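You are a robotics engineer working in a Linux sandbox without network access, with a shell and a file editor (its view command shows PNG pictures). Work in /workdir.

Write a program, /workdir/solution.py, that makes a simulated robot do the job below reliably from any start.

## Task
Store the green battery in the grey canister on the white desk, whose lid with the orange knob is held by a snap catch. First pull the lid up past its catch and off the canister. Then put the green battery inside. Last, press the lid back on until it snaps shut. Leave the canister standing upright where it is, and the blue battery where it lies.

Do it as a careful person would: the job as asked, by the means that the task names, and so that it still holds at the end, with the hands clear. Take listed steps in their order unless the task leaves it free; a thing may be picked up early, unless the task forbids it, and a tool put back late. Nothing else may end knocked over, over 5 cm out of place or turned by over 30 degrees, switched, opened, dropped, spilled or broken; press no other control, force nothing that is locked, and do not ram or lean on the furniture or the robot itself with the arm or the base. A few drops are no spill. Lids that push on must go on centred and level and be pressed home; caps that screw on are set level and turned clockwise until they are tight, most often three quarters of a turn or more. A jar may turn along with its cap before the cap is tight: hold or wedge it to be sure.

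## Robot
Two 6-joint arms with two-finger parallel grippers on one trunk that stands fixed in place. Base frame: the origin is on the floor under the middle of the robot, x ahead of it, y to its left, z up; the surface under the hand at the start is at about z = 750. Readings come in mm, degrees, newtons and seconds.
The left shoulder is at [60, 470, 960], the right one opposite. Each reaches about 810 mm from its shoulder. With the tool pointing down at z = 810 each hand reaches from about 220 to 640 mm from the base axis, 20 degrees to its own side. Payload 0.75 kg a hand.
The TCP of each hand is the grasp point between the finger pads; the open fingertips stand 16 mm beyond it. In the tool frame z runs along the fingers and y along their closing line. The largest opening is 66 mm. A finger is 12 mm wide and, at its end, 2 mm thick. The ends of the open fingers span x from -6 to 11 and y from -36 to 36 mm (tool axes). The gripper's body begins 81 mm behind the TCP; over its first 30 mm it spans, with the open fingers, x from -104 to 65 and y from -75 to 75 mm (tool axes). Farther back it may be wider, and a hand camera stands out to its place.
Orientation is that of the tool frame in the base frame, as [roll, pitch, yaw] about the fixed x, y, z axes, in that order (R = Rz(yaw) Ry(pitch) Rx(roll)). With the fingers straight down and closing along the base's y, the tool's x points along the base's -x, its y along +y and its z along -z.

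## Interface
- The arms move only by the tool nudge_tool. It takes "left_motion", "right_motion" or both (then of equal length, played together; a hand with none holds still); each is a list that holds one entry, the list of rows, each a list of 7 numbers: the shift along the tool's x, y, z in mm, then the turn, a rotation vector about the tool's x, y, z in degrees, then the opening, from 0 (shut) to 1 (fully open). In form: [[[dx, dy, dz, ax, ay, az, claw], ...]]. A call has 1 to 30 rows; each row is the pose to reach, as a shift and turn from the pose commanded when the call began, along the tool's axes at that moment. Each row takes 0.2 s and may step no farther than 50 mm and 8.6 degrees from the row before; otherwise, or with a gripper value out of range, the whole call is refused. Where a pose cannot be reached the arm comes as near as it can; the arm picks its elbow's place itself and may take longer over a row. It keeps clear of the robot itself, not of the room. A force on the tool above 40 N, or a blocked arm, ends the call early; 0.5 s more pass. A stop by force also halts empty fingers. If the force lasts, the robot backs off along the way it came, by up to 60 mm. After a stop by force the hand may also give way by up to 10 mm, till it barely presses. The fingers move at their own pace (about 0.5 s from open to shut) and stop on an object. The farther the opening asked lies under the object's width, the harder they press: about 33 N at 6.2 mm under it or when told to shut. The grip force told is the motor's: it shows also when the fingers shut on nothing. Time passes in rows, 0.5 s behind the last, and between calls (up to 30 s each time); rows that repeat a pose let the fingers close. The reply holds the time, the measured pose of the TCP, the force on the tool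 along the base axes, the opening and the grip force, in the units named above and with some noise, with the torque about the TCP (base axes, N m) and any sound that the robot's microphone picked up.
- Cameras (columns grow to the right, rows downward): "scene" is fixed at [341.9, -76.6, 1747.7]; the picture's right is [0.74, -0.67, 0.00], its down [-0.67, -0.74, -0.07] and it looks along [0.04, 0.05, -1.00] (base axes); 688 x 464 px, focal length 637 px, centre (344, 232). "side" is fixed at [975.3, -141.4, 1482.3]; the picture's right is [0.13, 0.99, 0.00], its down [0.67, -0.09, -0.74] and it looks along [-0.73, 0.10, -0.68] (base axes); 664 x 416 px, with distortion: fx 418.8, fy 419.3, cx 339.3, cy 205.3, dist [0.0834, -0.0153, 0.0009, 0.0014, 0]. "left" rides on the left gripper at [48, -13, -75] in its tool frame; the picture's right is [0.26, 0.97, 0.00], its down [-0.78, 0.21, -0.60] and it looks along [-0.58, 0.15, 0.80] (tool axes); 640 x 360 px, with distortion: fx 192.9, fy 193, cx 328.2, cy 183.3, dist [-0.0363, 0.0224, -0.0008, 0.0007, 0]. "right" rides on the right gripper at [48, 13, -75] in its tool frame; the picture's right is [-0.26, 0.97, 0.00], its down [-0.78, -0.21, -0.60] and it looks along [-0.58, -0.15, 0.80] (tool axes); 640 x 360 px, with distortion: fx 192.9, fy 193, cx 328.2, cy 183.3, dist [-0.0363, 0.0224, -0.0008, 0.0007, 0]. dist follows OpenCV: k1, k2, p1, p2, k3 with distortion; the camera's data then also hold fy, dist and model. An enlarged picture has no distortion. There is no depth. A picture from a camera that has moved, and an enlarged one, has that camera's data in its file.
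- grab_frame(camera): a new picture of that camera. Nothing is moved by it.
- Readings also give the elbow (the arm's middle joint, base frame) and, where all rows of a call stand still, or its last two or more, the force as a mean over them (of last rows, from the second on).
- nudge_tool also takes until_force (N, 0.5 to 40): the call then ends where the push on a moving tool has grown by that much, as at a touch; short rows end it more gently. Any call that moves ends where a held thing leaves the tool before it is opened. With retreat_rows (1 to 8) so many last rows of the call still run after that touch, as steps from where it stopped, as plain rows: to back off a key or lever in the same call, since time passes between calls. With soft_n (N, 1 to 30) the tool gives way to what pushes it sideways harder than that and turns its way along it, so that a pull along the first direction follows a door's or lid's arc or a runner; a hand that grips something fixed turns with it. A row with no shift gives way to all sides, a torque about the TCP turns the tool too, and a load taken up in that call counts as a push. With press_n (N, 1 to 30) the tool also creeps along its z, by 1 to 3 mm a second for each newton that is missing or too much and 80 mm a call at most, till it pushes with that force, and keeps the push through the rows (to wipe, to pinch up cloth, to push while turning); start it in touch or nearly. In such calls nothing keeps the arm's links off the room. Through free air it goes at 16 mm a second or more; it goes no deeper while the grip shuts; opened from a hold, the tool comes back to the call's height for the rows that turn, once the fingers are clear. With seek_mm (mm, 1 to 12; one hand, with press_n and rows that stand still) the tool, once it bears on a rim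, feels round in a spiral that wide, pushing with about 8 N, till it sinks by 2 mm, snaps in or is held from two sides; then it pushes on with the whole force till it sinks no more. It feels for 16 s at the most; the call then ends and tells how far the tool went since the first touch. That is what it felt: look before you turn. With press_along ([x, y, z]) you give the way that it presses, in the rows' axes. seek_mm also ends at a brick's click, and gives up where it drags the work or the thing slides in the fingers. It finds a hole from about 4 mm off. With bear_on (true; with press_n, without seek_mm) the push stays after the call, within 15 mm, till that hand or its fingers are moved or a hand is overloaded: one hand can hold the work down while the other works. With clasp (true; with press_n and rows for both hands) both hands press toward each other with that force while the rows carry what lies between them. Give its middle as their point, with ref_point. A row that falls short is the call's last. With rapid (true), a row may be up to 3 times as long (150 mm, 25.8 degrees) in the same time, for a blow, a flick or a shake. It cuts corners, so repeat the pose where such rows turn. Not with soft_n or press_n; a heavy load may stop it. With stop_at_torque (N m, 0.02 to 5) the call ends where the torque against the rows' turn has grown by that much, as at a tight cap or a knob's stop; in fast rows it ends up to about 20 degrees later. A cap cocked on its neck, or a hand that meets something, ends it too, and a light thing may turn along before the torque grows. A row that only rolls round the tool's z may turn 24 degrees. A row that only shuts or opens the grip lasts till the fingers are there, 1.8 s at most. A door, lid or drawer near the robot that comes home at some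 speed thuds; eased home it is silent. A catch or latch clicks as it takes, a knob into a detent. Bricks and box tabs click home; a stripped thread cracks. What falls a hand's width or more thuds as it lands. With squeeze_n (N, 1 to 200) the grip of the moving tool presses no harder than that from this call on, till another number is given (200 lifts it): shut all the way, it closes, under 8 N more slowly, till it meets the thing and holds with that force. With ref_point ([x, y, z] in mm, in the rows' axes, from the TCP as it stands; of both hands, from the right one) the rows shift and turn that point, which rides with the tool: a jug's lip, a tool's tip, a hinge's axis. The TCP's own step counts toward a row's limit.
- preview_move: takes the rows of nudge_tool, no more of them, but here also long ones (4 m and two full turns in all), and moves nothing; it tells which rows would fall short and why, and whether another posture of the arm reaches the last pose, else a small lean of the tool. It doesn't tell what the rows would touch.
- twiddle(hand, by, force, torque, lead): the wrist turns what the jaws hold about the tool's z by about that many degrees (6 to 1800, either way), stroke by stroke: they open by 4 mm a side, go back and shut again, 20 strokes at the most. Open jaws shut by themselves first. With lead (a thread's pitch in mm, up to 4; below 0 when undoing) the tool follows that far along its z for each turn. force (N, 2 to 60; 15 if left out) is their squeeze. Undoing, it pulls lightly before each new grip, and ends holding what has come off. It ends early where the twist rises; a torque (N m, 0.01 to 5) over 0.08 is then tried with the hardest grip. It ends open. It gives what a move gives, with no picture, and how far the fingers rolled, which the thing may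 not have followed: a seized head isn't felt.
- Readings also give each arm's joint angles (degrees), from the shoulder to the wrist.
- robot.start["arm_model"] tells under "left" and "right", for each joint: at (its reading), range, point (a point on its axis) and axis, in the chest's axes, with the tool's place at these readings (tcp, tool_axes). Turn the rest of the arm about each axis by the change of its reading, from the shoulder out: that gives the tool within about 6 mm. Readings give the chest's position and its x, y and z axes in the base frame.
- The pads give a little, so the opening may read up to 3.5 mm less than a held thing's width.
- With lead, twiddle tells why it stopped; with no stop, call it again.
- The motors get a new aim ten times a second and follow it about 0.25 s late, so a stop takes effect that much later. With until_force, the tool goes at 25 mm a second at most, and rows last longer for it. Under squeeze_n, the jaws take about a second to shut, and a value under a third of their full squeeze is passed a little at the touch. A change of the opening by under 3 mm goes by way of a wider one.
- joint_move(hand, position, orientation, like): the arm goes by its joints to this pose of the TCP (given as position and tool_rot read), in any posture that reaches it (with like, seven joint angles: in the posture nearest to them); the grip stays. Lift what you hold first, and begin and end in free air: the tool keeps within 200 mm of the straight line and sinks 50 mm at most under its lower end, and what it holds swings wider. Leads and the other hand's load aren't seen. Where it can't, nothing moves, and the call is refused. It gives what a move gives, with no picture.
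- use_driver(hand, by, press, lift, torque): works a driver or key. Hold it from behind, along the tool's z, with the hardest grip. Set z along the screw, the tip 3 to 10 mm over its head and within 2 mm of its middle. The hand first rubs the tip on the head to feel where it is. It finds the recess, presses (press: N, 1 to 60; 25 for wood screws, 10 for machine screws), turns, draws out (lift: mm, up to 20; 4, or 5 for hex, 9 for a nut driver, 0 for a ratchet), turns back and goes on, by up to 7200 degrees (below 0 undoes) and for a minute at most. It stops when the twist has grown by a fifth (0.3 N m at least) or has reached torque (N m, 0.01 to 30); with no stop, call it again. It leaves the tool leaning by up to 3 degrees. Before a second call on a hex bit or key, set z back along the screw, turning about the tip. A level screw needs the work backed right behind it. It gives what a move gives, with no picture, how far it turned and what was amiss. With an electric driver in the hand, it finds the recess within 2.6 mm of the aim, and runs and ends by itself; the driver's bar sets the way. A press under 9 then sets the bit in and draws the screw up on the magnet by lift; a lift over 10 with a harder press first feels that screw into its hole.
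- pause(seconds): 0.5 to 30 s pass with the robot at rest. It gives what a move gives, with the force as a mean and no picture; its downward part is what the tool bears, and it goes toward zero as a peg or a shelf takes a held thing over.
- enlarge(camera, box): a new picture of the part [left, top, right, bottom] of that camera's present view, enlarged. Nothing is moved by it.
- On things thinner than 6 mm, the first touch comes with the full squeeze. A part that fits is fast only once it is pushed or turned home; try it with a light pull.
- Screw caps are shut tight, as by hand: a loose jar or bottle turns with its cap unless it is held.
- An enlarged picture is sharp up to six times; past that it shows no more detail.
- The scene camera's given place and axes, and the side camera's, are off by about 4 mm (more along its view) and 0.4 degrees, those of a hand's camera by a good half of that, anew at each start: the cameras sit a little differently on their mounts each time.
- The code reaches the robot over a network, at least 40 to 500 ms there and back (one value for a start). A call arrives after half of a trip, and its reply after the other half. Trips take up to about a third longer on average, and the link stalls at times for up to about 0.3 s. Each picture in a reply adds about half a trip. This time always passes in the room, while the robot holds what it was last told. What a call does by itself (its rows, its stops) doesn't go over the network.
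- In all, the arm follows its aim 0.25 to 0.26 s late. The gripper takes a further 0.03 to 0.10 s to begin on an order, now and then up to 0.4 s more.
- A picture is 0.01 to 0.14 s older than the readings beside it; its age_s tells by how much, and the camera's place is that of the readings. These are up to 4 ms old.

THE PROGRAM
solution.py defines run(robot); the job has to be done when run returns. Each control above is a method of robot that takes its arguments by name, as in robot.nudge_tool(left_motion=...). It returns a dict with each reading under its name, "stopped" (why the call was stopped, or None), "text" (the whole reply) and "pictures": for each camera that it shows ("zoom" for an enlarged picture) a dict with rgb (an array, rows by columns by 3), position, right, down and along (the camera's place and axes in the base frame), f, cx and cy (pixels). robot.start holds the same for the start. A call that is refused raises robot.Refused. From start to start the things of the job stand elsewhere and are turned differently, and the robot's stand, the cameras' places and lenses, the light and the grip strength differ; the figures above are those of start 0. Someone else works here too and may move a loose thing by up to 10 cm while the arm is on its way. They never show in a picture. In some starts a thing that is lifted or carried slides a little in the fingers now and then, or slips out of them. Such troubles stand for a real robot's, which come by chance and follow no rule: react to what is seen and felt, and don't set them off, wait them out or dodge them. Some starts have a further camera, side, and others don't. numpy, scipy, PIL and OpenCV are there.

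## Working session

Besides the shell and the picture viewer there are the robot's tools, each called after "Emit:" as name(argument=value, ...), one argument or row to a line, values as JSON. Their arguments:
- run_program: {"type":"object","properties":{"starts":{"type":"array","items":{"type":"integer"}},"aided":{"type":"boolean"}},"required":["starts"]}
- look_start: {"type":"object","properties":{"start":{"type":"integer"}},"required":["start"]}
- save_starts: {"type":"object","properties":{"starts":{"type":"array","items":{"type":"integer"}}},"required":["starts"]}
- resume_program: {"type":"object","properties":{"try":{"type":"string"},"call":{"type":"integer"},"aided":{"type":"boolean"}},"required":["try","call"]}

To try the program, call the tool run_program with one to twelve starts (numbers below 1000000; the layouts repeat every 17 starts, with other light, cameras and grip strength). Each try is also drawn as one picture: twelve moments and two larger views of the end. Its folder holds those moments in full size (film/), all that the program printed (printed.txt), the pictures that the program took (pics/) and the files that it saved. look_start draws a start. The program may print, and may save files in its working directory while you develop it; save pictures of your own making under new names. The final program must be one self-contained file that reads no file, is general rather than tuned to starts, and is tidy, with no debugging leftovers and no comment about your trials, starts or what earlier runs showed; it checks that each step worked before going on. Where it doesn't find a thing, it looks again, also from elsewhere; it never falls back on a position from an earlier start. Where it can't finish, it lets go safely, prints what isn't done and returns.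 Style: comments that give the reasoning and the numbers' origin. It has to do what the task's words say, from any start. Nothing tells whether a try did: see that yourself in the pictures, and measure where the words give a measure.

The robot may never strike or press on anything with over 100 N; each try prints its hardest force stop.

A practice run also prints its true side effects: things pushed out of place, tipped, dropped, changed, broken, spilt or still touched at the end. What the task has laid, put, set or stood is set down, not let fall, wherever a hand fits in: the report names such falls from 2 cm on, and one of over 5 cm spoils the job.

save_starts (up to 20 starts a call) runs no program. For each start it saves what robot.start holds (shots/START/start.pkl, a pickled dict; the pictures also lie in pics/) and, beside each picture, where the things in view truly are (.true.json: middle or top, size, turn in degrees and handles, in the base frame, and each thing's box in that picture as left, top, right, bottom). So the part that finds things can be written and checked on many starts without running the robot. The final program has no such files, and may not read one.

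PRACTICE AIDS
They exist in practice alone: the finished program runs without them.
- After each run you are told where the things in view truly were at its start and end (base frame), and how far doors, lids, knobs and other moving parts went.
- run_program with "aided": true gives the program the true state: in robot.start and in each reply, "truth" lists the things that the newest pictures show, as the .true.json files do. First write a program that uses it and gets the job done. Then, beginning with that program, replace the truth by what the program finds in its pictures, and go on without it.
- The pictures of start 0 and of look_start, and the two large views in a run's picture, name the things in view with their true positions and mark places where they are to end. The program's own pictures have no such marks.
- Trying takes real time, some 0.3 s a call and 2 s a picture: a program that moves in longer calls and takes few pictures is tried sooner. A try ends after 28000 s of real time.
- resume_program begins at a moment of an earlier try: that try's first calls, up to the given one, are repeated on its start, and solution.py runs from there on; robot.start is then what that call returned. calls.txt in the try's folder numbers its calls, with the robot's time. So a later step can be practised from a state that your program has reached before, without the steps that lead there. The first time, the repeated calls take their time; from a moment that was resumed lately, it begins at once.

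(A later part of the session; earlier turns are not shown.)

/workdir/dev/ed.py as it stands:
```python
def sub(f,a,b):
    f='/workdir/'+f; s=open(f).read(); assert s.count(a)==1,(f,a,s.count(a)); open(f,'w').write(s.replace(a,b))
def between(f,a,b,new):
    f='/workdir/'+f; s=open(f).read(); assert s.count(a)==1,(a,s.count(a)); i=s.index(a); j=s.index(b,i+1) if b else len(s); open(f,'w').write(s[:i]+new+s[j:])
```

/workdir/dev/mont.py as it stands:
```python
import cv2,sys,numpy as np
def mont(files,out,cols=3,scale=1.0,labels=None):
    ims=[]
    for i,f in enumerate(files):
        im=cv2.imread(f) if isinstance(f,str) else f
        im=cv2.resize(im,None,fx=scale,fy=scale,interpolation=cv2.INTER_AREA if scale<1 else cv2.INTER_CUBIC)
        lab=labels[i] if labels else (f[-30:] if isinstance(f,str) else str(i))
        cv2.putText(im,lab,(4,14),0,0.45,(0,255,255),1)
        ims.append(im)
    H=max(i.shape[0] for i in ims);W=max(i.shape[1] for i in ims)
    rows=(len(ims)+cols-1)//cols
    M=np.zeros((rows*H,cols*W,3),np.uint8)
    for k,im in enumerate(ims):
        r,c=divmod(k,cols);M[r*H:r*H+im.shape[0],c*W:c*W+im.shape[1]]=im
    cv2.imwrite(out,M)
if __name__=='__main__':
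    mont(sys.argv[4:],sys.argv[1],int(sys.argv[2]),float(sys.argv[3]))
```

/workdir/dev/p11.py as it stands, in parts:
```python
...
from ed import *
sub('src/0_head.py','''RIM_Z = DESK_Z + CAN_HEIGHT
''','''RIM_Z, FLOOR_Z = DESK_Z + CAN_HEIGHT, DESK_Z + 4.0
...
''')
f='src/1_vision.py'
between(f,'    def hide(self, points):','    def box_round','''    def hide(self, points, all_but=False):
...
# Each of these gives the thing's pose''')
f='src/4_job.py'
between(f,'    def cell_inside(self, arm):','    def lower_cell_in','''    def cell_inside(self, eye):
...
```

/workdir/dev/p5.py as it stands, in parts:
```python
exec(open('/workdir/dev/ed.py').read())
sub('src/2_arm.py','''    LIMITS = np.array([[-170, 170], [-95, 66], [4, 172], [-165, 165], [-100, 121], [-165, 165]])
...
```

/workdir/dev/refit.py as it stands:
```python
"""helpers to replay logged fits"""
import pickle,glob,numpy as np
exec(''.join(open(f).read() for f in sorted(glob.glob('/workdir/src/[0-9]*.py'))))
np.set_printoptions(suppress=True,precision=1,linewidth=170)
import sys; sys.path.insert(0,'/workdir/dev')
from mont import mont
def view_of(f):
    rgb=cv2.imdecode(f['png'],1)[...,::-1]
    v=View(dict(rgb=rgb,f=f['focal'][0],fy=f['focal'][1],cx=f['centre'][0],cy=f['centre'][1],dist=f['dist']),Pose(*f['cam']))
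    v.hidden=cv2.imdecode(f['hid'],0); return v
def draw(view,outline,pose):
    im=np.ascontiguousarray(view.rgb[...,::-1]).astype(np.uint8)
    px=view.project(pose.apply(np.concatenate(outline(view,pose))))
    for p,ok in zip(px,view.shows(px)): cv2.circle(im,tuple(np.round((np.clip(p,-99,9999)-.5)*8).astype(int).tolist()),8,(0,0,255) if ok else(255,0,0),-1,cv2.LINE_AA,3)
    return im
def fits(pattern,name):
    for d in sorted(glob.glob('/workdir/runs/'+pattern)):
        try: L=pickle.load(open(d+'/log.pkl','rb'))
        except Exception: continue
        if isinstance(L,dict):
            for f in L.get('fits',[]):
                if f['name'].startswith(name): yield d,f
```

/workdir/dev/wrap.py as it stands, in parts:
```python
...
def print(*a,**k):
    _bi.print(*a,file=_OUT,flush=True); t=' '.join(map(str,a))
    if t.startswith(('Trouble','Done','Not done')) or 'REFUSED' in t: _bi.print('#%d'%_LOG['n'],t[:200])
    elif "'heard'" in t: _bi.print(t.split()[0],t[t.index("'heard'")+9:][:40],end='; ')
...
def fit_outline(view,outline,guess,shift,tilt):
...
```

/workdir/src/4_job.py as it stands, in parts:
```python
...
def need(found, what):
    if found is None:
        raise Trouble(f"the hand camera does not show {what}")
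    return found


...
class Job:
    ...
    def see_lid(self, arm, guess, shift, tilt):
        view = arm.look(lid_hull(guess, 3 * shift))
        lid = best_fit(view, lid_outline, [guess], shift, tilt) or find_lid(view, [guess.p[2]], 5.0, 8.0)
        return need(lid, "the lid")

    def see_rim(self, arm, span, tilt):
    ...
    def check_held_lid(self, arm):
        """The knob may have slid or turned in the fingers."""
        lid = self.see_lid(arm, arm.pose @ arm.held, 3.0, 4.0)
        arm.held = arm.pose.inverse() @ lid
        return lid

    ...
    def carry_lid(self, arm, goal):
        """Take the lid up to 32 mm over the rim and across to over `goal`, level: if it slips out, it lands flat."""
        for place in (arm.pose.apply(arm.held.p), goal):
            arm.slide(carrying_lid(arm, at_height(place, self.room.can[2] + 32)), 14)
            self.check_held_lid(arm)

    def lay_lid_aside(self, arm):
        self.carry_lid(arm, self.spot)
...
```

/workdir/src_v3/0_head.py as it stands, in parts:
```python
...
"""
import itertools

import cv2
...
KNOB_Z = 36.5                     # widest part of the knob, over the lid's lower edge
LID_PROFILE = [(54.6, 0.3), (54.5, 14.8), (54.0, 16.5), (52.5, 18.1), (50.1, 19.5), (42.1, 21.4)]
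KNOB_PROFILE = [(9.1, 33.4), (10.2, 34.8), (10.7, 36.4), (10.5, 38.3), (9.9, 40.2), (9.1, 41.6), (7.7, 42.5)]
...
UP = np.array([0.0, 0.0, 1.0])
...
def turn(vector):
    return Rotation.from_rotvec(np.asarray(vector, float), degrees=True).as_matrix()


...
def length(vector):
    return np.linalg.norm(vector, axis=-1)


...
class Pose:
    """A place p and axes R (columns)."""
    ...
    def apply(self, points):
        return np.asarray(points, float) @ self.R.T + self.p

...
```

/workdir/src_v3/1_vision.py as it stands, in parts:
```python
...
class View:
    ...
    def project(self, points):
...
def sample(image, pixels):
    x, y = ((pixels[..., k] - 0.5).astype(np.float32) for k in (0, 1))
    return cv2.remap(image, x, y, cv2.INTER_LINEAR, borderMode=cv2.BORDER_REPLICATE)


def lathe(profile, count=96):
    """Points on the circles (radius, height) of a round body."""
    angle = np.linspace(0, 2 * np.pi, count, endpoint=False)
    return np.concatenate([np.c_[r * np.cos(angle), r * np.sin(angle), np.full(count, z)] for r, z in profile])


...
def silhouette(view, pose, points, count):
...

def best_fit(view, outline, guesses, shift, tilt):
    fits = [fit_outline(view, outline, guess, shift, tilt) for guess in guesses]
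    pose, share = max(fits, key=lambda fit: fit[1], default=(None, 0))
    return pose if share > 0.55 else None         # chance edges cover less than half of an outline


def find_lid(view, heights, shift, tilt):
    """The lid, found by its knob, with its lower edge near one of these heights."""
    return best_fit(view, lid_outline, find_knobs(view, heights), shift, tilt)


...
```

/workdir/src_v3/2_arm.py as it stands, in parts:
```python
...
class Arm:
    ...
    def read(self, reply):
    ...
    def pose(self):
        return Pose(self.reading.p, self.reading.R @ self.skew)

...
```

Emit:
run_program(
  starts=[226021,300107,300175],
  aided=true,
)

```text
start 226021: the program ran to its end; ended at 186 s after 129 calls; force stops 0; side effects: none; picture: runs/043_start226021/film.png
truly, at the start (base frame, mm): canister middle [469.0, 57.0, 817.0], turned -174.0 degrees; aa battery middle [582.0, 136.0, 757.0], turned 134.0 degrees; lid middle [469.0, 57.0, 893.0], turned -174.0 degrees; aa battery middle [337.0, -166.0, 757.0], turned -45.0 degrees
truly, at the end (base frame, mm): canister middle [470.0, 64.0, 817.0], turned -172.0 degrees; aa battery middle [467.0, 70.0, 761.0], turned 137.0 degrees; aa battery middle [337.0, -166.0, 757.0], turned -45.0 degrees; lid middle [470.0, 64.0, 893.0], turned -172.0 degrees
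truly, parts that move: esc key slides from 0 (shut) to 2 (open) mm: -0 at the start, -0 to -0 on the way, -0 at the end; tab key slides from 0 (shut) to 2 (open) mm: -0 at the start, -0 to -0 on the way, -0 at the end; caps key slides from 0 (shut) to 2 (open) mm: -0 at the start, -0 to -0 on the way, -0 at the end
#22 'pop'}; #120 'snap'}; #129 Done: the green battery is in the canister and the lid has snapped shut.

start 300107: the program ran to its end; ended at 241 s after 181 calls; force stops 0; side effects: none; picture: runs/043_start300107/film.png
truly, at the start (base frame, mm): canister middle [469.0, 57.0, 817.0], turned -174.0 degrees; aa battery middle [582.0, 136.0, 757.0], turned 133.0 degrees; lid middle [469.0, 57.0, 893.0], turned -174.0 degrees; aa battery middle [337.0, -166.0, 757.0], turned -45.0 degrees
truly, at the end (base frame, mm): canister middle [466.0, 60.0, 817.0], turned -172.0 degrees; aa battery middle [462.0, 64.0, 761.0], turned 131.0 degrees; aa battery middle [337.0, -166.0, 757.0], turned -45.0 degrees; lid middle [466.0, 60.0, 893.0], turned -174.0 degrees
#22 'pop'}; #31 Trouble: the hand camera does not show the lid.
#34 Trouble: the hand camera does not show the lid.
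#37 Trouble: the hand camera does not show the lid.
#40 Trouble: the hand camera does not show the lid.
#43 Trouble: the hand camera does not show the lid.
#46 Trouble: the hand camera does not show the lid.
#49 Trouble: the hand camera does not show the lid.
#135 Trouble: the right arm's move ended early: the lid slipped out of the fingers.
#172 'snap'}; #181 Done: the green battery is in the canister and the lid has snapped shut.

start 300175: the program ran to its end; ended at 205 s after 155 calls; force stops 0; side effects: none; picture: runs/043_start300175/film.png
truly, at the start (base frame, mm): canister middle [469.0, 57.0, 817.0], turned -174.0 degrees; aa battery middle [582.0, 136.0, 757.0], turned 134.0 degrees; lid middle [469.0, 57.0, 893.0], turned -174.0 degrees; aa battery middle [337.0, -166.0, 757.0], turned -45.0 degrees
truly, at the end (base frame, mm): canister middle [471.0, 55.0, 817.0], turned -173.0 degrees; aa battery middle [477.0, 57.0, 761.0], turned -42.0 degrees; aa battery middle [337.0, -166.0, 757.0], turned -45.0 degrees; lid middle [471.0, 55.0, 893.0], turned -174.0 degrees
#22 'pop'}; #50 Trouble: the left hand feels no desk at [438. 380. 795.].
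#146 'snap'}; #155 Done: the green battery is in the canister and the lid has snapped shut.
```

```bash
cd /workdir && grep "fit lid" runs/043_start300107/trace.txt | sed -E 's/can \[[^|]*\|//; s/aa [^|]*\|?//g' | cut -c1-170 | head -40; python dev/mont.py /tmp/d.png 3 0.75 $(ls runs/043_start300107/fit_0[123]*lid.jpg | sed -n '2,10p')
```

```text
#6 t11 fit lid p [468.9  61.1 879.5] d [1.4 2.  5.8] axis [-0.2 -0.6 57.3] share 0.93   lid [469, 57, 893] t0 y-174
#15 t26 fit lid p [466.7  49.  869.6] d [ 0.6  4.6 -4.1] axis [ 6.1 -1.9 56.9] share 0.94 
#17 t29 fit lid p [477.7  46.5 872.7] d [0.1 0.9 2.2] axis [-0.7 -0.4 57.3] share 0.72 
#21 t32 fit lid p [476.6  46.7 872.1] d [-0.2  0.6 -0.6] axis [-1.2 -0.6 57.3] share 0.65   lid [467, 59, 893] t0 y-174
#24 t36 fit lid p [473.5  45.6 904.9] d [ 0.4  0.5 -0. ] axis [-0.6 -0.2 57.3] share 0.65   lid [467, 57, 926] t1 y-175
#26 t38 fit lid p [495.8  -5.2 908.4] d [-0.1 -0.1  0.2] axis [ 1.1  1.1 57.3] share 0.64   lid [490, 6, 929] t1 y-179
#29 t39 fit lid p [495.2  -5.9 908.3] d [-0. -0.  0.] axis [ 0.6  0.5 57.3] share 0.60   lid [488, 6, 929] t0 y-179
#31 t42 fit lid p [604.  -75.3 909.2] d [-1.2  2.7 -1.9] axis [ 1.8 -4.8 57.1] share 0.55   lid [600, -65, 931] t5 y170
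#31 t42 fit lid p [601.3 -74.9 911.6] d [4.6 7.6 0.5] axis [ 3. -5. 57.] share 0.45 
#34 t46 fit lid p [600.8 -75.7 913.7] d [-1.6  2.2 -1.6] axis [ 3.2 -4.  57.1] share 0.53   lid [596, -65, 934] t5 y171
#34 t46 fit lid p [600.6 -75.2 913.3] d [ 6.9  7.4 -2. ] axis [ 2.1 -4.3 57.1] share 0.51 
#37 t50 fit lid p [599.  -74.5 912.9] d [-1.3  2.7 -2.1] axis [ 2.1 -4.8 57.1] share 0.54   lid [594, -64, 934] t5 y171
#37 t50 fit lid p [602.9 -72.  912.2] d [11.3 10.  -2.8] axis [ 2.8 -3.8 57.1] share 0.45 
#40 t54 fit lid p [598.2 -74.4 912.3] d [-1.3  2.7 -2. ] axis [ 2.  -4.8 57.1] share 0.53   lid [593, -64, 934] t5 y171
#40 t54 fit lid p [595.7 -74.1 914.4] d [5.  7.9 0.2] axis [ 3.2 -5.  57. ] share 0.45 
#43 t58 fit lid p [597.5 -74.6 913.2] d [-1.4  2.7 -2. ] axis [ 2.1 -4.7 57.1] share 0.51   lid [593, -64, 935] t5 y171
#43 t58 fit lid p [597.1 -74.4 914.1] d [ 6.9  7.6 -1.1] axis [ 2.3 -5.7 57. ] share 0.47 
#46 t62 fit lid p [596.6 -74.2 912.7] d [-1.4  2.7 -2. ] axis [ 2.1 -4.7 57.1] share 0.54   lid [592, -64, 934] t5 y171
#46 t62 fit lid p [596.7 -74.1 912.8] d [ 7.5  7.6 -2. ] axis [ 1.7 -5.1 57. ] share 0.49 
#49 t66 fit lid p [594.5 -73.6 913.1] d [-1.4  2.7 -2. ] axis [ 2.3 -4.9 57. ] share 0.51   lid [590, -63, 934] t5 y171
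#49 t66 fit lid p [592.1 -73.5 914.8] d [ 4.8  7.8 -0.2] axis [ 3.8 -3.9 57. ] share 0.38 
#52 t71 fit lid p [592.2 -73.  912.7] d [-1.4  2.7 -2. ] axis [ 2.3 -4.8 57. ] share 0.55   lid [587, -63, 934] t5 y171
#52 t71 fit lid p [592.2 -73.  912.7] d [ 7.   7.6 -2. ] axis [ 2.3 -4.8 57. ] share 0.56 
#54 t72 fit lid p [605.7 -78.6 912.1] d [0.  0.  0.1] axis [-0.2 -0.5 57.3] share 0.57   lid [601, -66, 936] t0 y168
#71 t95 fit lid p [606.3 -14.8 867. ] d [ 4.9  0.6 -6.7] axis [-5.8 -5.3 56.8] share 0.41  
#71 t95 fit lid p [597.7 -56.7 762. ] d [ 0.5  5.4 12. ] axis [-0.1 -1.1 57.3] share 0.91 
#75 t95 fit lid p [601.1 -11.9 866.2] d [-0.4  3.4 -7.5] axis [ 2.2 -9.5 56.5] share 0.36 
#75 t95 fit lid p [597.7 -57.  761.5] d [ 0.5  5.2 11.5] axis [-0.1 -1.1 57.3] share 0.93 
#113 t148 fit lid p [605.8 -13.5 868.8] d [ 4.3  1.8 -4.9] axis [-5.  -6.6 56.7] share 0.38  
#113 t148 fit lid p [597.7 -57.2 761. ] d [ 0.5  5.  11. ] axis [-0.2 -1.  57.3] share 0.92 
#125 t162 fit lid p [607.4 -76.9 750.6] d [0.7 0.3 0.6] axis [ 0.2 -0.  57.3] share 0.88 
#127 t164 fit lid p [608.5 -77.4 750.5] d [ 0.8 -0.5 -0.2] axis [-0.7  0.  57.3] share 0.67 
#133 t170 fit lid p [607.4 -77.2 749.8] d [-0.3  0.2 -0.7] axis [-0.8 -0.2 57.3] share 0.55   lid [599, -61, 772] t0 y170
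#133 t170 fit lid p [607.4 -77.2 749.7] d [ 5.   2.5 -0.7] axis [-0.8 -0.3 57.3] share 0.56 
#140 t184 fit lid p [619.8   2.2 867.1] d [ 5.1  1.4 -6.6] axis [-6.  -5.6 56.7] share 0.39  
#140 t184 fit lid p [613.  -38.6 761.2] d [ 0.3  4.8 11.2] axis [-0.2 -1.  57.3] share 0.94 
#152 t198 fit lid p [621.7 -57.4 750.1] d [1.2 0.6 0.1] axis [ 0.3 -0.1 57.3] share 0.87 
#154 t200 fit lid p [623.6 -58.  751.1] d [ 1.4 -0.4  0.9] axis [-0.6  0.1 57.3] share 0.66 
#157 t204 fit lid p [622.5 -58.5 749.7] d [-0.3 -0.5 -1.3] axis [-0.6 -0.4 57.3] share 0.56   lid [614, -43, 772] t0 y171
#160 t209 fit lid p [622.7 -60.  907.1] d [0.5 0.5 0.2] axis [ 0.2  0.  57.3] share 0.68   lid [619, -48, 929] t1 y169
```

View /tmp/d.png

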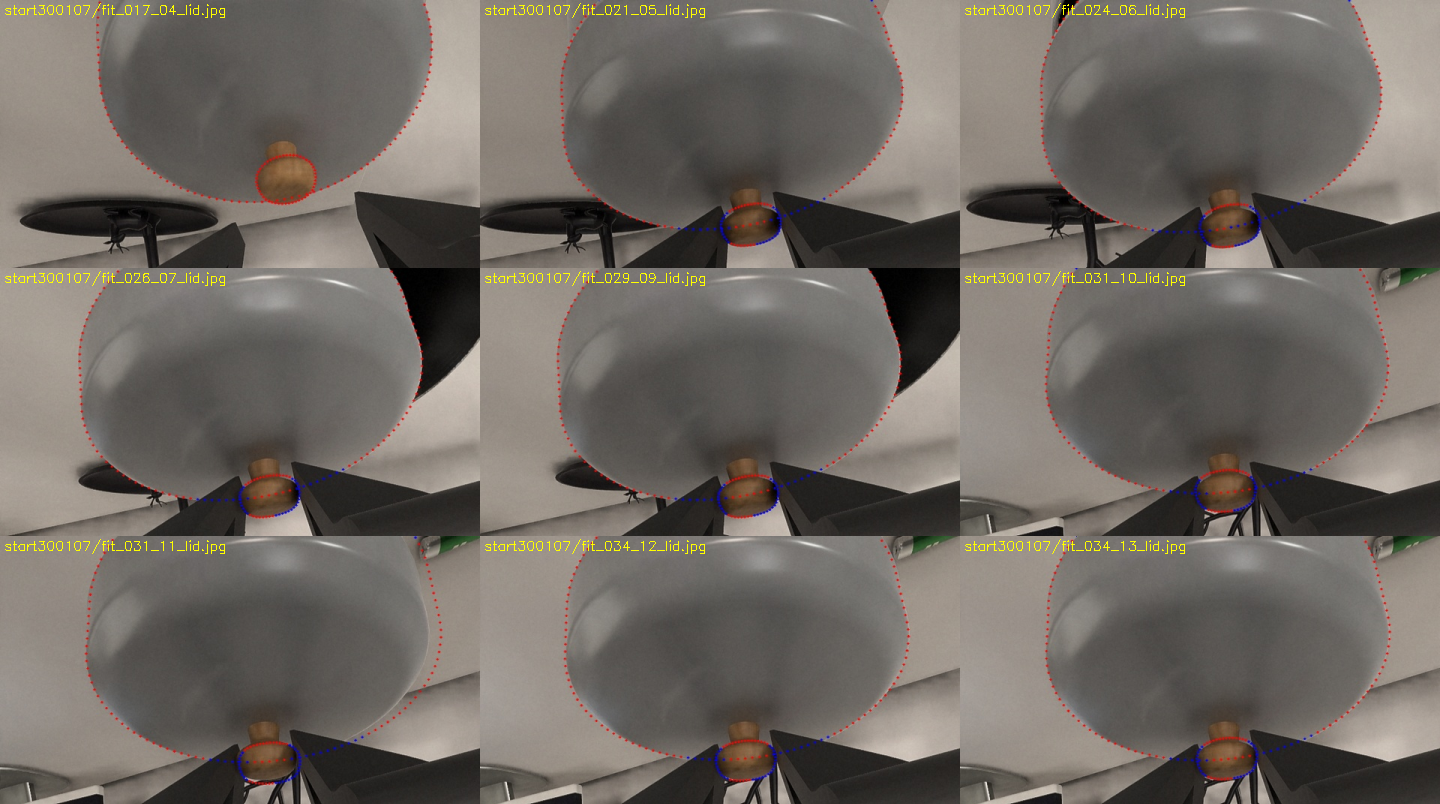

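```bash
cd /workdir && sed -n 1,50p dev/wrap.py | grep -n "fits" ; cat > dev/t27.py <<'E'
exec(open('dev/refit.py').read())
def lid_outline2(view, pose):
    body, knob = silhouette(view, pose, lathe(LID_PROFILE), 140), silhouette(view, pose, lathe(KNOB_PROFILE), 50)
    cover = view.project(pose.apply(knob)).astype(np.float32)
    free = [cv2.pointPolygonTest(cover, pixel.tolist(), False) < 0 for pixel in view.project(pose.apply(body))]
    return [body[free], knob]
for pat in ('043_start300107','043_start226021','042_start300090','042_start300141','039_start700005'):
    out=[]
    for d,f in fits(pat,'lid'):
        v=view_of(f); g=Pose(*f['guess'])
        if length(v.pose.p-g.p)>135 or f['shift']!=3.0: continue
        a,s1=fit_outline(v,lid_outline,g,f['shift'],f['tilt']); b,s2=fit_outline(v,lid_outline2,g,f['shift'],f['tilt'])
        w=max(fit_outline(v,lid_outline2,Pose(b.apply(UP*KNOB_Z)-R@b.R@UP*KNOB_Z,R@b.R),3.,4.)[1] for R in (turn([28,0,0]),turn([0,28,0]),turn([0,-28,0]),turn([-28,0,0])))
        out.append('%.2f>%.2f(%.2f)'%(s1,s2,w))
    print(pat,' '.join(out))
E
python dev/t27.py
```

```text
10:_LOG={'fits':[],'moves':[],'n':0,'truth':None,'t':0}
32:    _LOG['fits'].append(dict(n=_LOG['n'],name=outline.__name__,png=cv2.imencode('.png',im)[1],hid=cv2.imencode('.png',view.hidden)[1],cam=(view.pose.p,view.pose.R),focal=view.focal,centre=view.centre,dist=view.dist,guess=(guess.p,guess.R),pose=(pose.p,pose.R),shift=shift,tilt=tilt,share=share,truth=_LOG['truth']))
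35:    cv2.imwrite('fit_%03d_%02d_%s.jpg'%(_LOG['n'],len(_LOG['fits']),outline.__name__[:3]),im)
043_start300107 0.72>0.76(0.32) 0.65>0.68(0.29) 0.65>0.64(0.33) 0.64>0.67(0.28) 0.60>0.63(0.33) 0.55>0.54(0.28) 0.53>0.55(0.26) 0.54>0.51(0.25) 0.53>0.54(0.26) 0.51>0.54(0.23) 0.54>0.54(0.25) 0.51>0.56(0.25) 0.55>0.60(0.24) 0.57>0.61(0.30) 0.67>0.72(0.26) 0.55>0.57(0.24) 0.66>0.68(0.27) 0.56>0.60(0.23) 0.68>0.72(0.33) 0.61>0.66(0.28) 0.63>0.64(0.23) 0.65>0.69(0.25)
043_start226021 0.74>0.72(0.27) 0.67>0.70(0.34) 0.72>0.72(0.27) 0.64>0.68(0.33) 0.63>0.64(0.26) 0.64>0.65(0.32) 0.71>0.75(0.29) 0.57>0.58(0.25) 0.67>0.66(0.35) 0.65>0.66(0.30) 0.61>0.60(0.28) 0.71>0.72(0.34)
042_start300090 0.78>0.77(0.25) 0.66>0.66(0.29) 0.84>0.84(0.28) 0.85>0.86(0.28) 0.74>0.77(0.28) 0.81>0.81(0.21) 0.72>0.72(0.31) 0.83>0.83(0.31) 0.76>0.76(0.34) 0.86>0.86(0.27)
042_start300141 0.82>0.82(0.36) 0.83>0.83(0.29) 0.83>0.83(0.33) 0.83>0.83(0.35) 0.86>0.86(0.29) 0.90>0.90(0.29) 0.88>0.88(0.27) 0.87>0.87(0.27) 0.86>0.86(0.26) 0.82>0.82(0.21)
039_start700005 1.00>1.00(0.33) 0.97>0.97(0.30) 0.93>0.93(0.41) 0.92>0.92(0.36) 0.99>0.99(0.30) 0.98>0.98(0.27) 1.00>1.00(0.30) 0.96>0.96(0.42) 0.97>0.97(0.31) 0.99>0.99(0.31)
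```

```bash
cd /workdir && cat > dev/t28.py <<'E'
exec(open('dev/refit.py').read())
ims=[]
for pat,n in (('043_start300107',34),('043_start226021',31)):
    f=next(f for d,f in fits(pat,'lid') if f['n']>=n); v=view_of(f)
    ims.append(draw(v,lid_outline,Pose(*f['pose']))); print(f['share'],f['focal'])
    c=v.project(Pose(*f['pose']).apply(UP*KNOB_Z)).astype(int)
    crop=cv2.copyMakeBorder(ims[-1],0,80,0,0,0)[c[1]-70:c[1]+50,c[0]-160:c[0]+160]
    ims[-1]=np.vstack([ims[-1],cv2.resize(crop,(640,240),interpolation=cv2.INTER_CUBIC)])
cv2.imwrite('/tmp/d.png',cv2.resize(np.hstack(ims),None,fx=1.2,fy=1.2))
E
python dev/t28.py
```

```text
0.5339805825242718 [359.4 359.4]
0.6354166666666666 [357.4 357.4]
```

View /tmp/d.png

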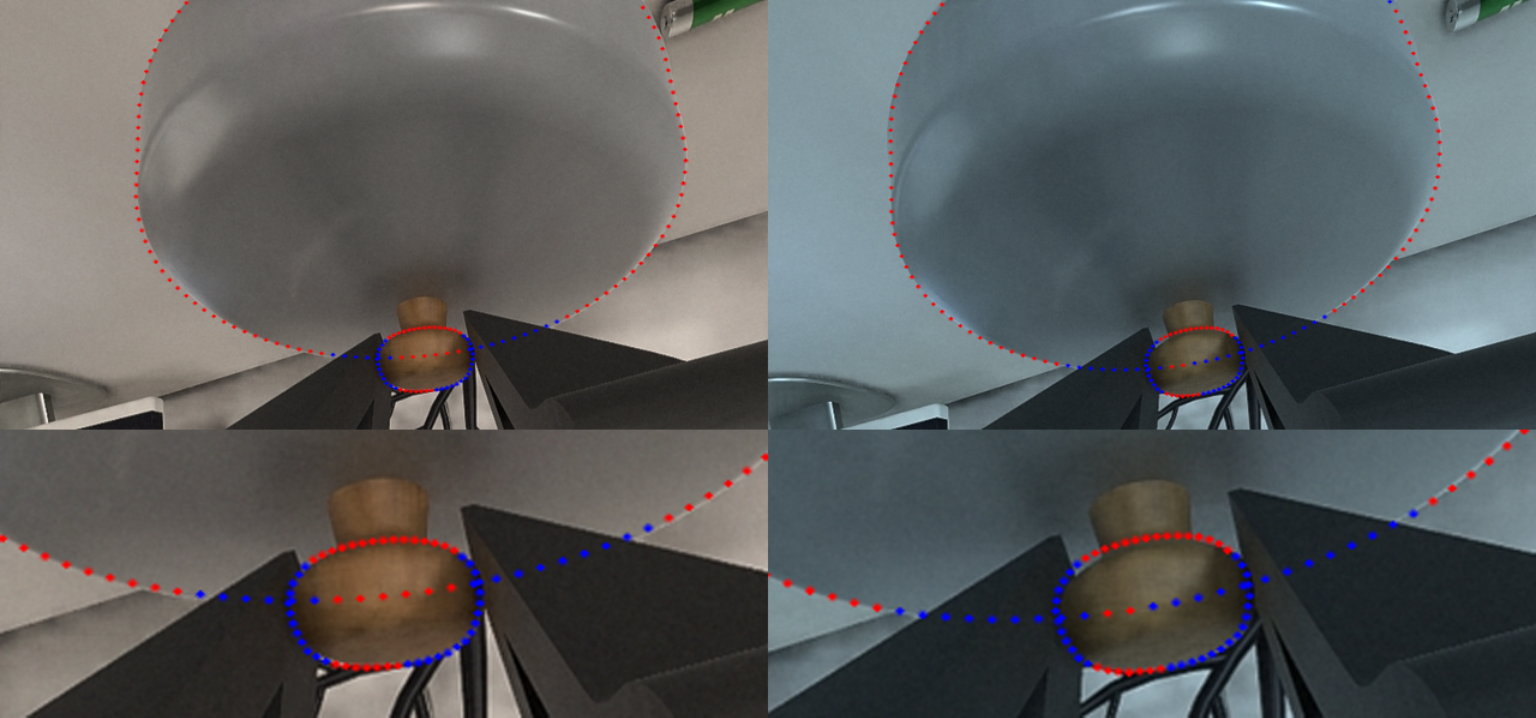

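```bash
cd /workdir && python - <<'E'
exec(open('/workdir/dev/ed.py').read())
between('src/1_vision.py','def best_fit(','def find_lid(','''def best_fit(view, outline, guesses, shift, tilt, least=0.55):
    """Chance edges cover less than half of an outline, hence the `least` share."""
    fits = [fit_outline(view, outline, guess, shift, tilt) for guess in guesses]
    pose, share = max(fits, key=lambda fit: fit[1], default=(None, 0))
    return pose if share > least else None


''')
sub('src/4_job.py','''        return need(lid, "the lid")
''','''        # Seen flat on, its sides are as grey as the desk; where it is expected anyhow, less outline will do.
        return need(lid or best_fit(view, lid_outline, [guess], shift, tilt, 0.42), "the lid")
''')
sub('src/4_job.py','''self.room.can[2] + 32)), 14)
            self.check_held_lid(arm)
''','''self.room.can[2] + 32)), 14)
            with contextlib.suppress(Trouble):        # the fingers' opening tells that it is still held
                self.check_held_lid(arm)
''')
sub('src/0_head.py','import itertools\n','import contextlib\nimport itertools\n')
E
dev/build.sh; awk 'length>120' src/*.py; python -c "
import random
random.seed(5)
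for L in (0,4,15,6): print(L,[n for n in random.sample(range(400000,500000),400) if n%17==L][:8])"
```

```text
1612 solution.py
0 [481644, 403801, 451044, 409428, 480930, 417333, 421821, 443496]
4 [432178, 438417, 464240, 404774, 400371, 459718, 456063, 462353]
15 [495701, 418181, 470354, 472887, 499577, 465237, 433838, 418878]
6 [408448, 449078, 410981, 494536, 450081, 438793, 470957, 412035]
```

Emit:
run_program(
  starts=[495701,418181,470354,472887,499577,465237,433838,418878,432178,438417,464240,300107],
  aided=true,
)

```text
start 495701: the program ran to its end; ended at 234 s after 164 calls; force stops 0; side effects: none; picture: runs/044_start495701/film.png
truly, at the start (base frame, mm): canister middle [327.0, -106.0, 817.0], turned 113.0 degrees; aa battery middle [452.0, -33.0, 757.0], turned -111.0 degrees; lid middle [327.0, -106.0, 893.0], turned 113.0 degrees; aa battery middle [258.0, -244.0, 757.0], turned -45.0 degrees
truly, at the end (base frame, mm): canister middle [327.0, -106.0, 817.0], turned 112.0 degrees; aa battery middle [320.0, -115.0, 761.0], turned 57.0 degrees; lid middle [327.0, -106.0, 893.0], turned 112.0 degrees; aa battery middle [258.0, -244.0, 757.0], turned -45.0 degrees
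truly, parts that move: ctrl key slides from 0 (shut) to 2 (open) mm: -0 at the start, -0 to -0 on the way, -0 at the end
#21 'pop'}; #155 'snap'}; #164 Done: the green battery is in the canister and the lid has snapped shut.

start 418181: the program ran to its end; ended at 246 s after 162 calls; force stops 0; side effects: none; picture: runs/044_start418181/film.png
truly, at the start (base frame, mm): canister middle [327.0, -106.0, 817.0], turned 113.0 degrees; aa battery middle [452.0, -33.0, 757.0], turned -112.0 degrees; lid middle [327.0, -106.0, 893.0], turned 113.0 degrees; aa battery middle [258.0, -244.0, 757.0], turned -45.0 degrees
truly, at the end (base frame, mm): canister middle [329.0, -104.0, 817.0], turned 112.0 degrees; aa battery middle [325.0, -109.0, 761.0], turned 57.0 degrees; lid middle [329.0, -104.0, 893.0], turned 113.0 degrees; aa battery middle [258.0, -244.0, 757.0], turned -45.0 degrees
truly, parts that move: ctrl key slides from 0 (shut) to 2 (open) mm: -0 at the start, -0 to -0 on the way, -0 at the end; shift key slides from 0 (shut) to 2 (open) mm: -0 at the start, -0 to -0 on the way, -0 at the end; caps key slides from 0 (shut) to 2 (open) mm: -0 at the start, -0 to -0 on the way, -0 at the end; tab key slides from 0 (shut) to 2 (open) mm: -0 at the start, -0 to -0 on the way, -0 at the end; esc key slides from 0 (shut) to 2 (open) mm: -0 at the start, -0 to -0 on the way, -0 at the end; alt key slides from 0 (shut) to 2 (open) mm: -0 at the start, -0 to -0 on the way, -0 at the end; letter a key slides from 0 (shut) to 2 (open) mm: -0 at the start, -0 to -0 on the way, -0 at the end; letter z key slides from 0 (shut) to 2 (open) mm: -0 at the start, -0 to -0 on the way, -0 at the end
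#21 'pop'}; #153 'snap'}; #162 Done: the green battery is in the canister and the lid has snapped shut.

start 470354: the program ran to its end; ended at 220 s after 159 calls; force stops 0; side effects: none; picture: runs/044_start470354/film.png
truly, at the start (base frame, mm): canister middle [327.0, -106.0, 817.0], turned 113.0 degrees; aa battery middle [452.0, -33.0, 757.0], turned -112.0 degrees; lid middle [327.0, -106.0, 893.0], turned 113.0 degrees; aa battery middle [258.0, -244.0, 757.0], turned -45.0 degrees
truly, at the end (base frame, mm): canister middle [335.0, -107.0, 817.0], turned 114.0 degrees; aa battery middle [332.0, -105.0, 761.0], turned 62.0 degrees; lid middle [334.0, -107.0, 892.0], turned 115.0 degrees; aa battery middle [258.0, -244.0, 757.0], turned -45.0 degrees
truly, parts that move: ctrl key slides from 0 (shut) to 2 (open) mm: -0 at the start, -0 to -0 on the way, -0 at the end; shift key slides from 0 (shut) to 2 (open) mm: -0 at the start, -0 to -0 on the way, -0 at the end; caps key slides from 0 (shut) to 2 (open) mm: -0 at the start, -0 to -0 on the way, -0 at the end
#21 'pop'}; #150 'snap'}; #159 Done: the green battery is in the canister and the lid has snapped shut.

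start 472887: the program ran to its end; ended at 271 s after 205 calls; force stops 0; side effects: none; picture: runs/044_start472887/film.png
truly, at the start (base frame, mm): canister middle [327.0, -106.0, 817.0], turned 113.0 degrees; aa battery middle [452.0, -33.0, 757.0], turned -112.0 degrees; lid middle [327.0, -106.0, 893.0], turned 113.0 degrees; aa battery middle [258.0, -244.0, 757.0], turned -45.0 degrees
truly, at the end (base frame, mm): canister middle [329.0, -102.0, 817.0], turned 112.0 degrees; aa battery middle [323.0, -103.0, 761.0], turned 59.0 degrees; lid middle [329.0, -102.0, 893.0], turned 113.0 degrees; aa battery middle [258.0, -244.0, 757.0], turned -45.0 degrees
#21 'pop'}; #68 Trouble: the right arm's move ended early: the battery slipped out of the fingers.
#196 'snap'}; #205 Done: the green battery is in the canister and the lid has snapped shut.

start 499577: the program ran to its end; ended at 244 s after 172 calls; force stops 0; side effects: none; picture: runs/044_start499577/film.png
truly, at the start (base frame, mm): canister middle [327.0, -106.0, 817.0], turned 113.0 degrees; aa battery middle [452.0, -33.0, 757.0], turned -112.0 degrees; lid middle [327.0, -106.0, 893.0], turned 113.0 degrees; aa battery middle [258.0, -244.0, 757.0], turned -45.0 degrees
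truly, at the end (base frame, mm): canister middle [329.0, -104.0, 817.0], turned 113.0 degrees; aa battery middle [323.0, -104.0, 761.0], turned 57.0 degrees; lid middle [329.0, -104.0, 893.0], turned 113.0 degrees; aa battery middle [258.0, -244.0, 757.0], turned -45.0 degrees
#23 'pop'}; #163 'snap'}; #172 Done: the green battery is in the canister and the lid has snapped shut.

start 465237: the program ran to its end; ended at 323 s after 175 calls; force stops 0; side effects: none; picture: runs/044_start465237/film.png
truly, at the start (base frame, mm): canister middle [327.0, -106.0, 817.0], turned 113.0 degrees; aa battery middle [452.0, -33.0, 757.0], turned -112.0 degrees; lid middle [327.0, -106.0, 893.0], turned 113.0 degrees; aa battery middle [258.0, -244.0, 757.0], turned -45.0 degrees
truly, at the end (base frame, mm): canister middle [329.0, -103.0, 817.0], turned 113.0 degrees; aa battery middle [329.0, -102.0, 761.0], turned 59.0 degrees; lid middle [329.0, -103.0, 893.0], turned 113.0 degrees; aa battery middle [258.0, -244.0, 757.0], turned -45.0 degrees
#23 'pop'}; #166 'snap'}; #175 Done: the green battery is in the canister and the lid has snapped shut.

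start 433838: the program ran to its end; ended at 258 s after 161 calls; force stops 0; side effects: none; picture: runs/044_start433838/film.png
truly, at the start (base frame, mm): canister middle [327.0, -106.0, 817.0], turned 113.0 degrees; aa battery middle [452.0, -33.0, 757.0], turned -112.0 degrees; lid middle [327.0, -106.0, 893.0], turned 113.0 degrees; aa battery middle [258.0, -244.0, 757.0], turned -45.0 degrees
truly, at the end (base frame, mm): canister middle [326.0, -106.0, 817.0], turned 113.0 degrees; aa battery middle [320.0, -116.0, 761.0], turned 59.0 degrees; lid middle [326.0, -106.0, 893.0], turned 113.0 degrees; aa battery middle [258.0, -244.0, 757.0], turned -45.0 degrees
truly, parts that move: ctrl key slides from 0 (shut) to 2 (open) mm: -0 at the start, -0 to -0 on the way, -0 at the end; shift key slides from 0 (shut) to 2 (open) mm: -0 at the start, -0 to -0 on the way, -0 at the end; caps key slides from 0 (shut) to 2 (open) mm: -0 at the start, -0 to -0 on the way, -0 at the end
#21 'pop'}; #152 'snap'}; #161 Done: the green battery is in the canister and the lid has snapped shut.

start 418878: the program ran to its end; ended at 233 s after 166 calls; force stops 0; side effects: none; picture: runs/044_start418878/film.png
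truly, at the start (base frame, mm): canister middle [327.0, -106.0, 817.0], turned 113.0 degrees; aa battery middle [452.0, -33.0, 757.0], turned -112.0 degrees; lid middle [327.0, -106.0, 893.0], turned 113.0 degrees; aa battery middle [258.0, -244.0, 757.0], turned -45.0 degrees
truly, at the end (base frame, mm): canister middle [327.0, -106.0, 817.0], turned 113.0 degrees; aa battery middle [314.0, -118.0, 761.0], turned 56.0 degrees; lid middle [327.0, -106.0, 893.0], turned 113.0 degrees; aa battery middle [258.0, -244.0, 757.0], turned -45.0 degrees
truly, parts that move: ctrl key slides from 0 (shut) to 2 (open) mm: -0 at the start, -0 to -0 on the way, -0 at the end
#21 'pop'}; #157 'snap'}; #166 Done: the green battery is in the canister and the lid has snapped shut.

start 432178: the program ran to its end; ended at 240 s after 168 calls; force stops 0; side effects: none; picture: runs/044_start432178/film.png
truly, at the start (base frame, mm): canister middle [383.0, -63.0, 817.0], turned 47.0 degrees; aa battery middle [562.0, 39.0, 757.0], turned -162.0 degrees; lid middle [383.0, -63.0, 893.0], turned 47.0 degrees; aa battery middle [338.0, -165.0, 757.0], turned -45.0 degrees
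truly, at the end (base frame, mm): canister middle [383.0, -65.0, 817.0], turned 46.0 degrees; aa battery middle [385.0, -66.0, 761.0], turned -59.0 degrees; lid middle [383.0, -65.0, 893.0], turned 47.0 degrees; aa battery middle [338.0, -165.0, 757.0], turned -45.0 degrees
#22 'pop'}; #163 'snap'}; #168 Done: the green battery is in the canister and the lid has snapped shut.

start 438417: the program ran to its end; ended at 254 s after 174 calls; force stops 0; side effects: none; picture: runs/044_start438417/film.png
truly, at the start (base frame, mm): canister middle [383.0, -63.0, 817.0], turned 46.0 degrees; aa battery middle [562.0, 39.0, 757.0], turned -162.0 degrees; lid middle [383.0, -63.0, 893.0], turned 46.0 degrees; aa battery middle [337.0, -165.0, 757.0], turned -45.0 degrees
truly, at the end (base frame, mm): canister middle [381.0, -60.0, 817.0], turned 48.0 degrees; aa battery middle [370.0, -76.0, 761.0], turned -119.0 degrees; lid middle [381.0, -60.0, 893.0], turned 47.0 degrees; aa battery middle [337.0, -165.0, 757.0], turned -45.0 degrees
#21 'pop'}; #165 'snap'}; #174 Done: the green battery is in the canister and the lid has snapped shut.

start 464240: the program ran to its end; ended at 279 s after 204 calls; force stops 0; side effects: none; picture: runs/044_start464240/film.png
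truly, at the start (base frame, mm): canister middle [383.0, -63.0, 817.0], turned 47.0 degrees; aa battery middle [562.0, 39.0, 757.0], turned -162.0 degrees; lid middle [383.0, -63.0, 893.0], turned 47.0 degrees; aa battery middle [338.0, -165.0, 757.0], turned -45.0 degrees
truly, at the end (base frame, mm): canister middle [381.0, -57.0, 817.0], turned 49.0 degrees; aa battery middle [382.0, -57.0, 761.0], turned -120.0 degrees; lid middle [381.0, -57.0, 893.0], turned 47.0 degrees; aa battery middle [338.0, -165.0, 757.0], turned -45.0 degrees
truly, parts that move: ctrl key slides from 0 (shut) to 2 (open) mm: -0 at the start, -0 to -0 on the way, -0 at the end; shift key slides from 0 (shut) to 2 (open) mm: -0 at the start, -0 to -0 on the way, -0 at the end; caps key slides from 0 (shut) to 2 (open) mm: -0 at the start, -0 to -0 on the way, -0 at the end; tab key slides from 0 (shut) to 2 (open) mm: -0 at the start, -0 to -0 on the way, -0 at the end; esc key slides from 0 (shut) to 2 (open) mm: -0 at the start, -0 to -0 on the way, -0 at the end; alt key slides from 0 (shut) to 2 (open) mm: -0 at the start, -0 to -0 on the way, -0 at the end; one key slides from 0 (shut) to 2 (open) mm: -0 at the start, -0 to -0 on the way, -0 at the end; letter a key slides from 0 (shut) to 2 (open) mm: -0 at the start, -0 to -0 on the way, -0 at the end
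#21 'pop'}; #195 'snap'}; #204 Done: the green battery is in the canister and the lid has snapped shut.

start 300107: the program ran to its end; ended at 180 s after 132 calls; force stops 0; side effects: none; picture: runs/044_start300107/film.png
truly, at the start (base frame, mm): canister middle [469.0, 57.0, 817.0], turned -174.0 degrees; aa battery middle [582.0, 136.0, 757.0], turned 133.0 degrees; lid middle [469.0, 57.0, 893.0], turned -174.0 degrees; aa battery middle [337.0, -166.0, 757.0], turned -45.0 degrees
truly, at the end (base frame, mm): canister middle [464.0, 58.0, 817.0], turned -171.0 degrees; aa battery middle [448.0, 73.0, 761.0], turned 133.0 degrees; aa battery middle [337.0, -166.0, 757.0], turned -45.0 degrees; lid middle [464.0, 58.0, 893.0], turned -173.0 degrees
#24 'pop'}; #129 'snap'}; #132 Done: the green battery is in the canister and the lid has snapped shut.
```

```bash
cd /workdir && cat > dev/t29.py <<'E'
exec(open('dev/refit.py').read())
from collections import defaultdict
S=defaultdict(dict)
for pat in sys.argv[1:]:
  for d,f in fits(pat,''):
    far='scene' if f['cam'][0][2]>1400 else 'hand'
    key=(f['name'],far,f['tilt'] if f['name'][:3]=='rim' else 0); k=(d.split('start')[1],f['n'])
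    S[key][k]=max(S[key].get(k,0),f['share'])
for key in sorted(S):
    v=sorted((round(s,2),'%s#%d'%k) for k,s in S[key].items())
    print(key,len(v),'p5 %.2f med %.2f'%(v[len(v)//20][0],v[len(v)//2][0]),v[:6])
E
python dev/t29.py '03[0-9]_*' '04[0-9]_*'; for f in runs/0[34]*/trace.txt; do grep -B30 ">> lower_cell_in" $f | grep choose_grip | tail -1 | sed -E 's/.*fall ([0-9.a-z]+).*/\1/'; done | sort -n | uniq -c | tr '\n' ';'
```

```text
('cell_outline', 'hand', 0) 357 p5 0.68 med 0.82 [(0.58, '138#69'), (0.59, '143#67'), (0.59, '153#66'), (0.59, '472887#139'), (0.59, '499577#109'), (0.61, '433838#62')]
('fingers_outline', 'hand', 0) 273 p5 0.65 med 0.82 [(0.58, '122#51'), (0.58, '495701#89'), (0.61, '495701#133'), (0.62, '123#89'), (0.62, '131#123'), (0.64, '123#161')]
('lid_outline', 'hand', 0) 1349 p5 0.75 med 0.94 [(0.5, '300107#106'), (0.51, '300107#43'), (0.51, '300107#49'), (0.53, '300107#34'), (0.53, '300107#40'), (0.54, '300107#37')]
('lid_outline', 'scene', 0) 317 p5 0.86 med 0.94 [(0.79, '146#83'), (0.81, '146#44'), (0.81, '499577#89'), (0.82, '128#6'), (0.83, '108#6'), (0.83, '129#88')]
('rim_outline', 'hand', 0.001) 268 p5 0.89 med 0.98 [(0.84, '700005#74'), (0.85, '144#74'), (0.86, '127#76'), (0.86, '133#77'), (0.87, '124#76'), (0.88, '115#111')]
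('rim_outline', 'hand', 2.0) 204 p5 0.94 med 1.00 [(0.91, '432178#133'), (0.93, '226021#121'), (0.93, '226021#191'), (0.94, '226021#135'), (0.94, '226021#149'), (0.94, '226021#163')]
('rim_outline', 'hand', 3.0) 439 p5 0.98 med 1.00 [(0.62, '130#51'), (0.62, '130#52'), (0.64, '130#89'), (0.66, '130#88'), (0.9, '154#52'), (0.9, '154#93')]
('rim_outline', 'hand', 4.0) 205 p5 0.93 med 1.00 [(0.9, '472887#144'), (0.91, '226021#147'), (0.92, '226021#133'), (0.92, '226021#189'), (0.92, '300107#96'), (0.93, '113#71')]
('rim_outline', 'scene', 3.0) 544 p5 0.42 med 0.99 [(0.25, '123#112'), (0.33, '300090#48'), (0.34, '123#47'), (0.34, '472887#51'), (0.35, '154#91'), (0.36, '114#48')]
     43 39.0;     33 40.0;      8 41.0;      5 42.0;      2 44.0;      1 49.0;
```

```bash
cd /workdir && cat > dev/t30.py <<'E'
exec(open('dev/refit.py').read())
ims=[];acc=[];seen=set()
for pat in sys.argv[1:]:
  for d,f in fits(pat,'rim'):
    if f['tilt']!=3.0: continue
    c=[t for t in (f['truth'] or []) if 'canister' in str(t.get('name',t))[:30]]
    err=length((np.array(c[0]['middle'])-f['pose'][0])[:2]) if c else -1
    n=d.split('start')[1]
    if f['share']>0.55: acc.append((round(err),round(f['share'],2),n,f['n']))
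    if f['share']<0.7:
        print(n,f['n'],round(f['share'],2),round(err),round(f['cam'][0][2]),end='; ')
        if n not in seen:
            seen.add(n); ims.append(cv2.resize(draw(view_of(f),rim_outline,Pose(*f['pose'])),(344,232),interpolation=cv2.INTER_AREA))
print(); print(sorted(acc)[-6:])
ims=ims[:12]
while len(ims)%4: ims.append(ims[0]*0)
cv2.imwrite('/tmp/d.png',np.vstack([np.hstack(ims[i:i+4]) for i in range(0,len(ims),4)]))
E
python dev/t30.py '03[0-9]_*' '04[0-9]_*'
```

```text
Traceback (most recent call last):
  File "/workdir/dev/t30.py", line 7, in <module>
    err=length((np.array(c[0]['middle'])-f['pose'][0])[:2]) if c else -1
                         ~~~~^^^^^^^^^^
KeyError: 'middle'
```

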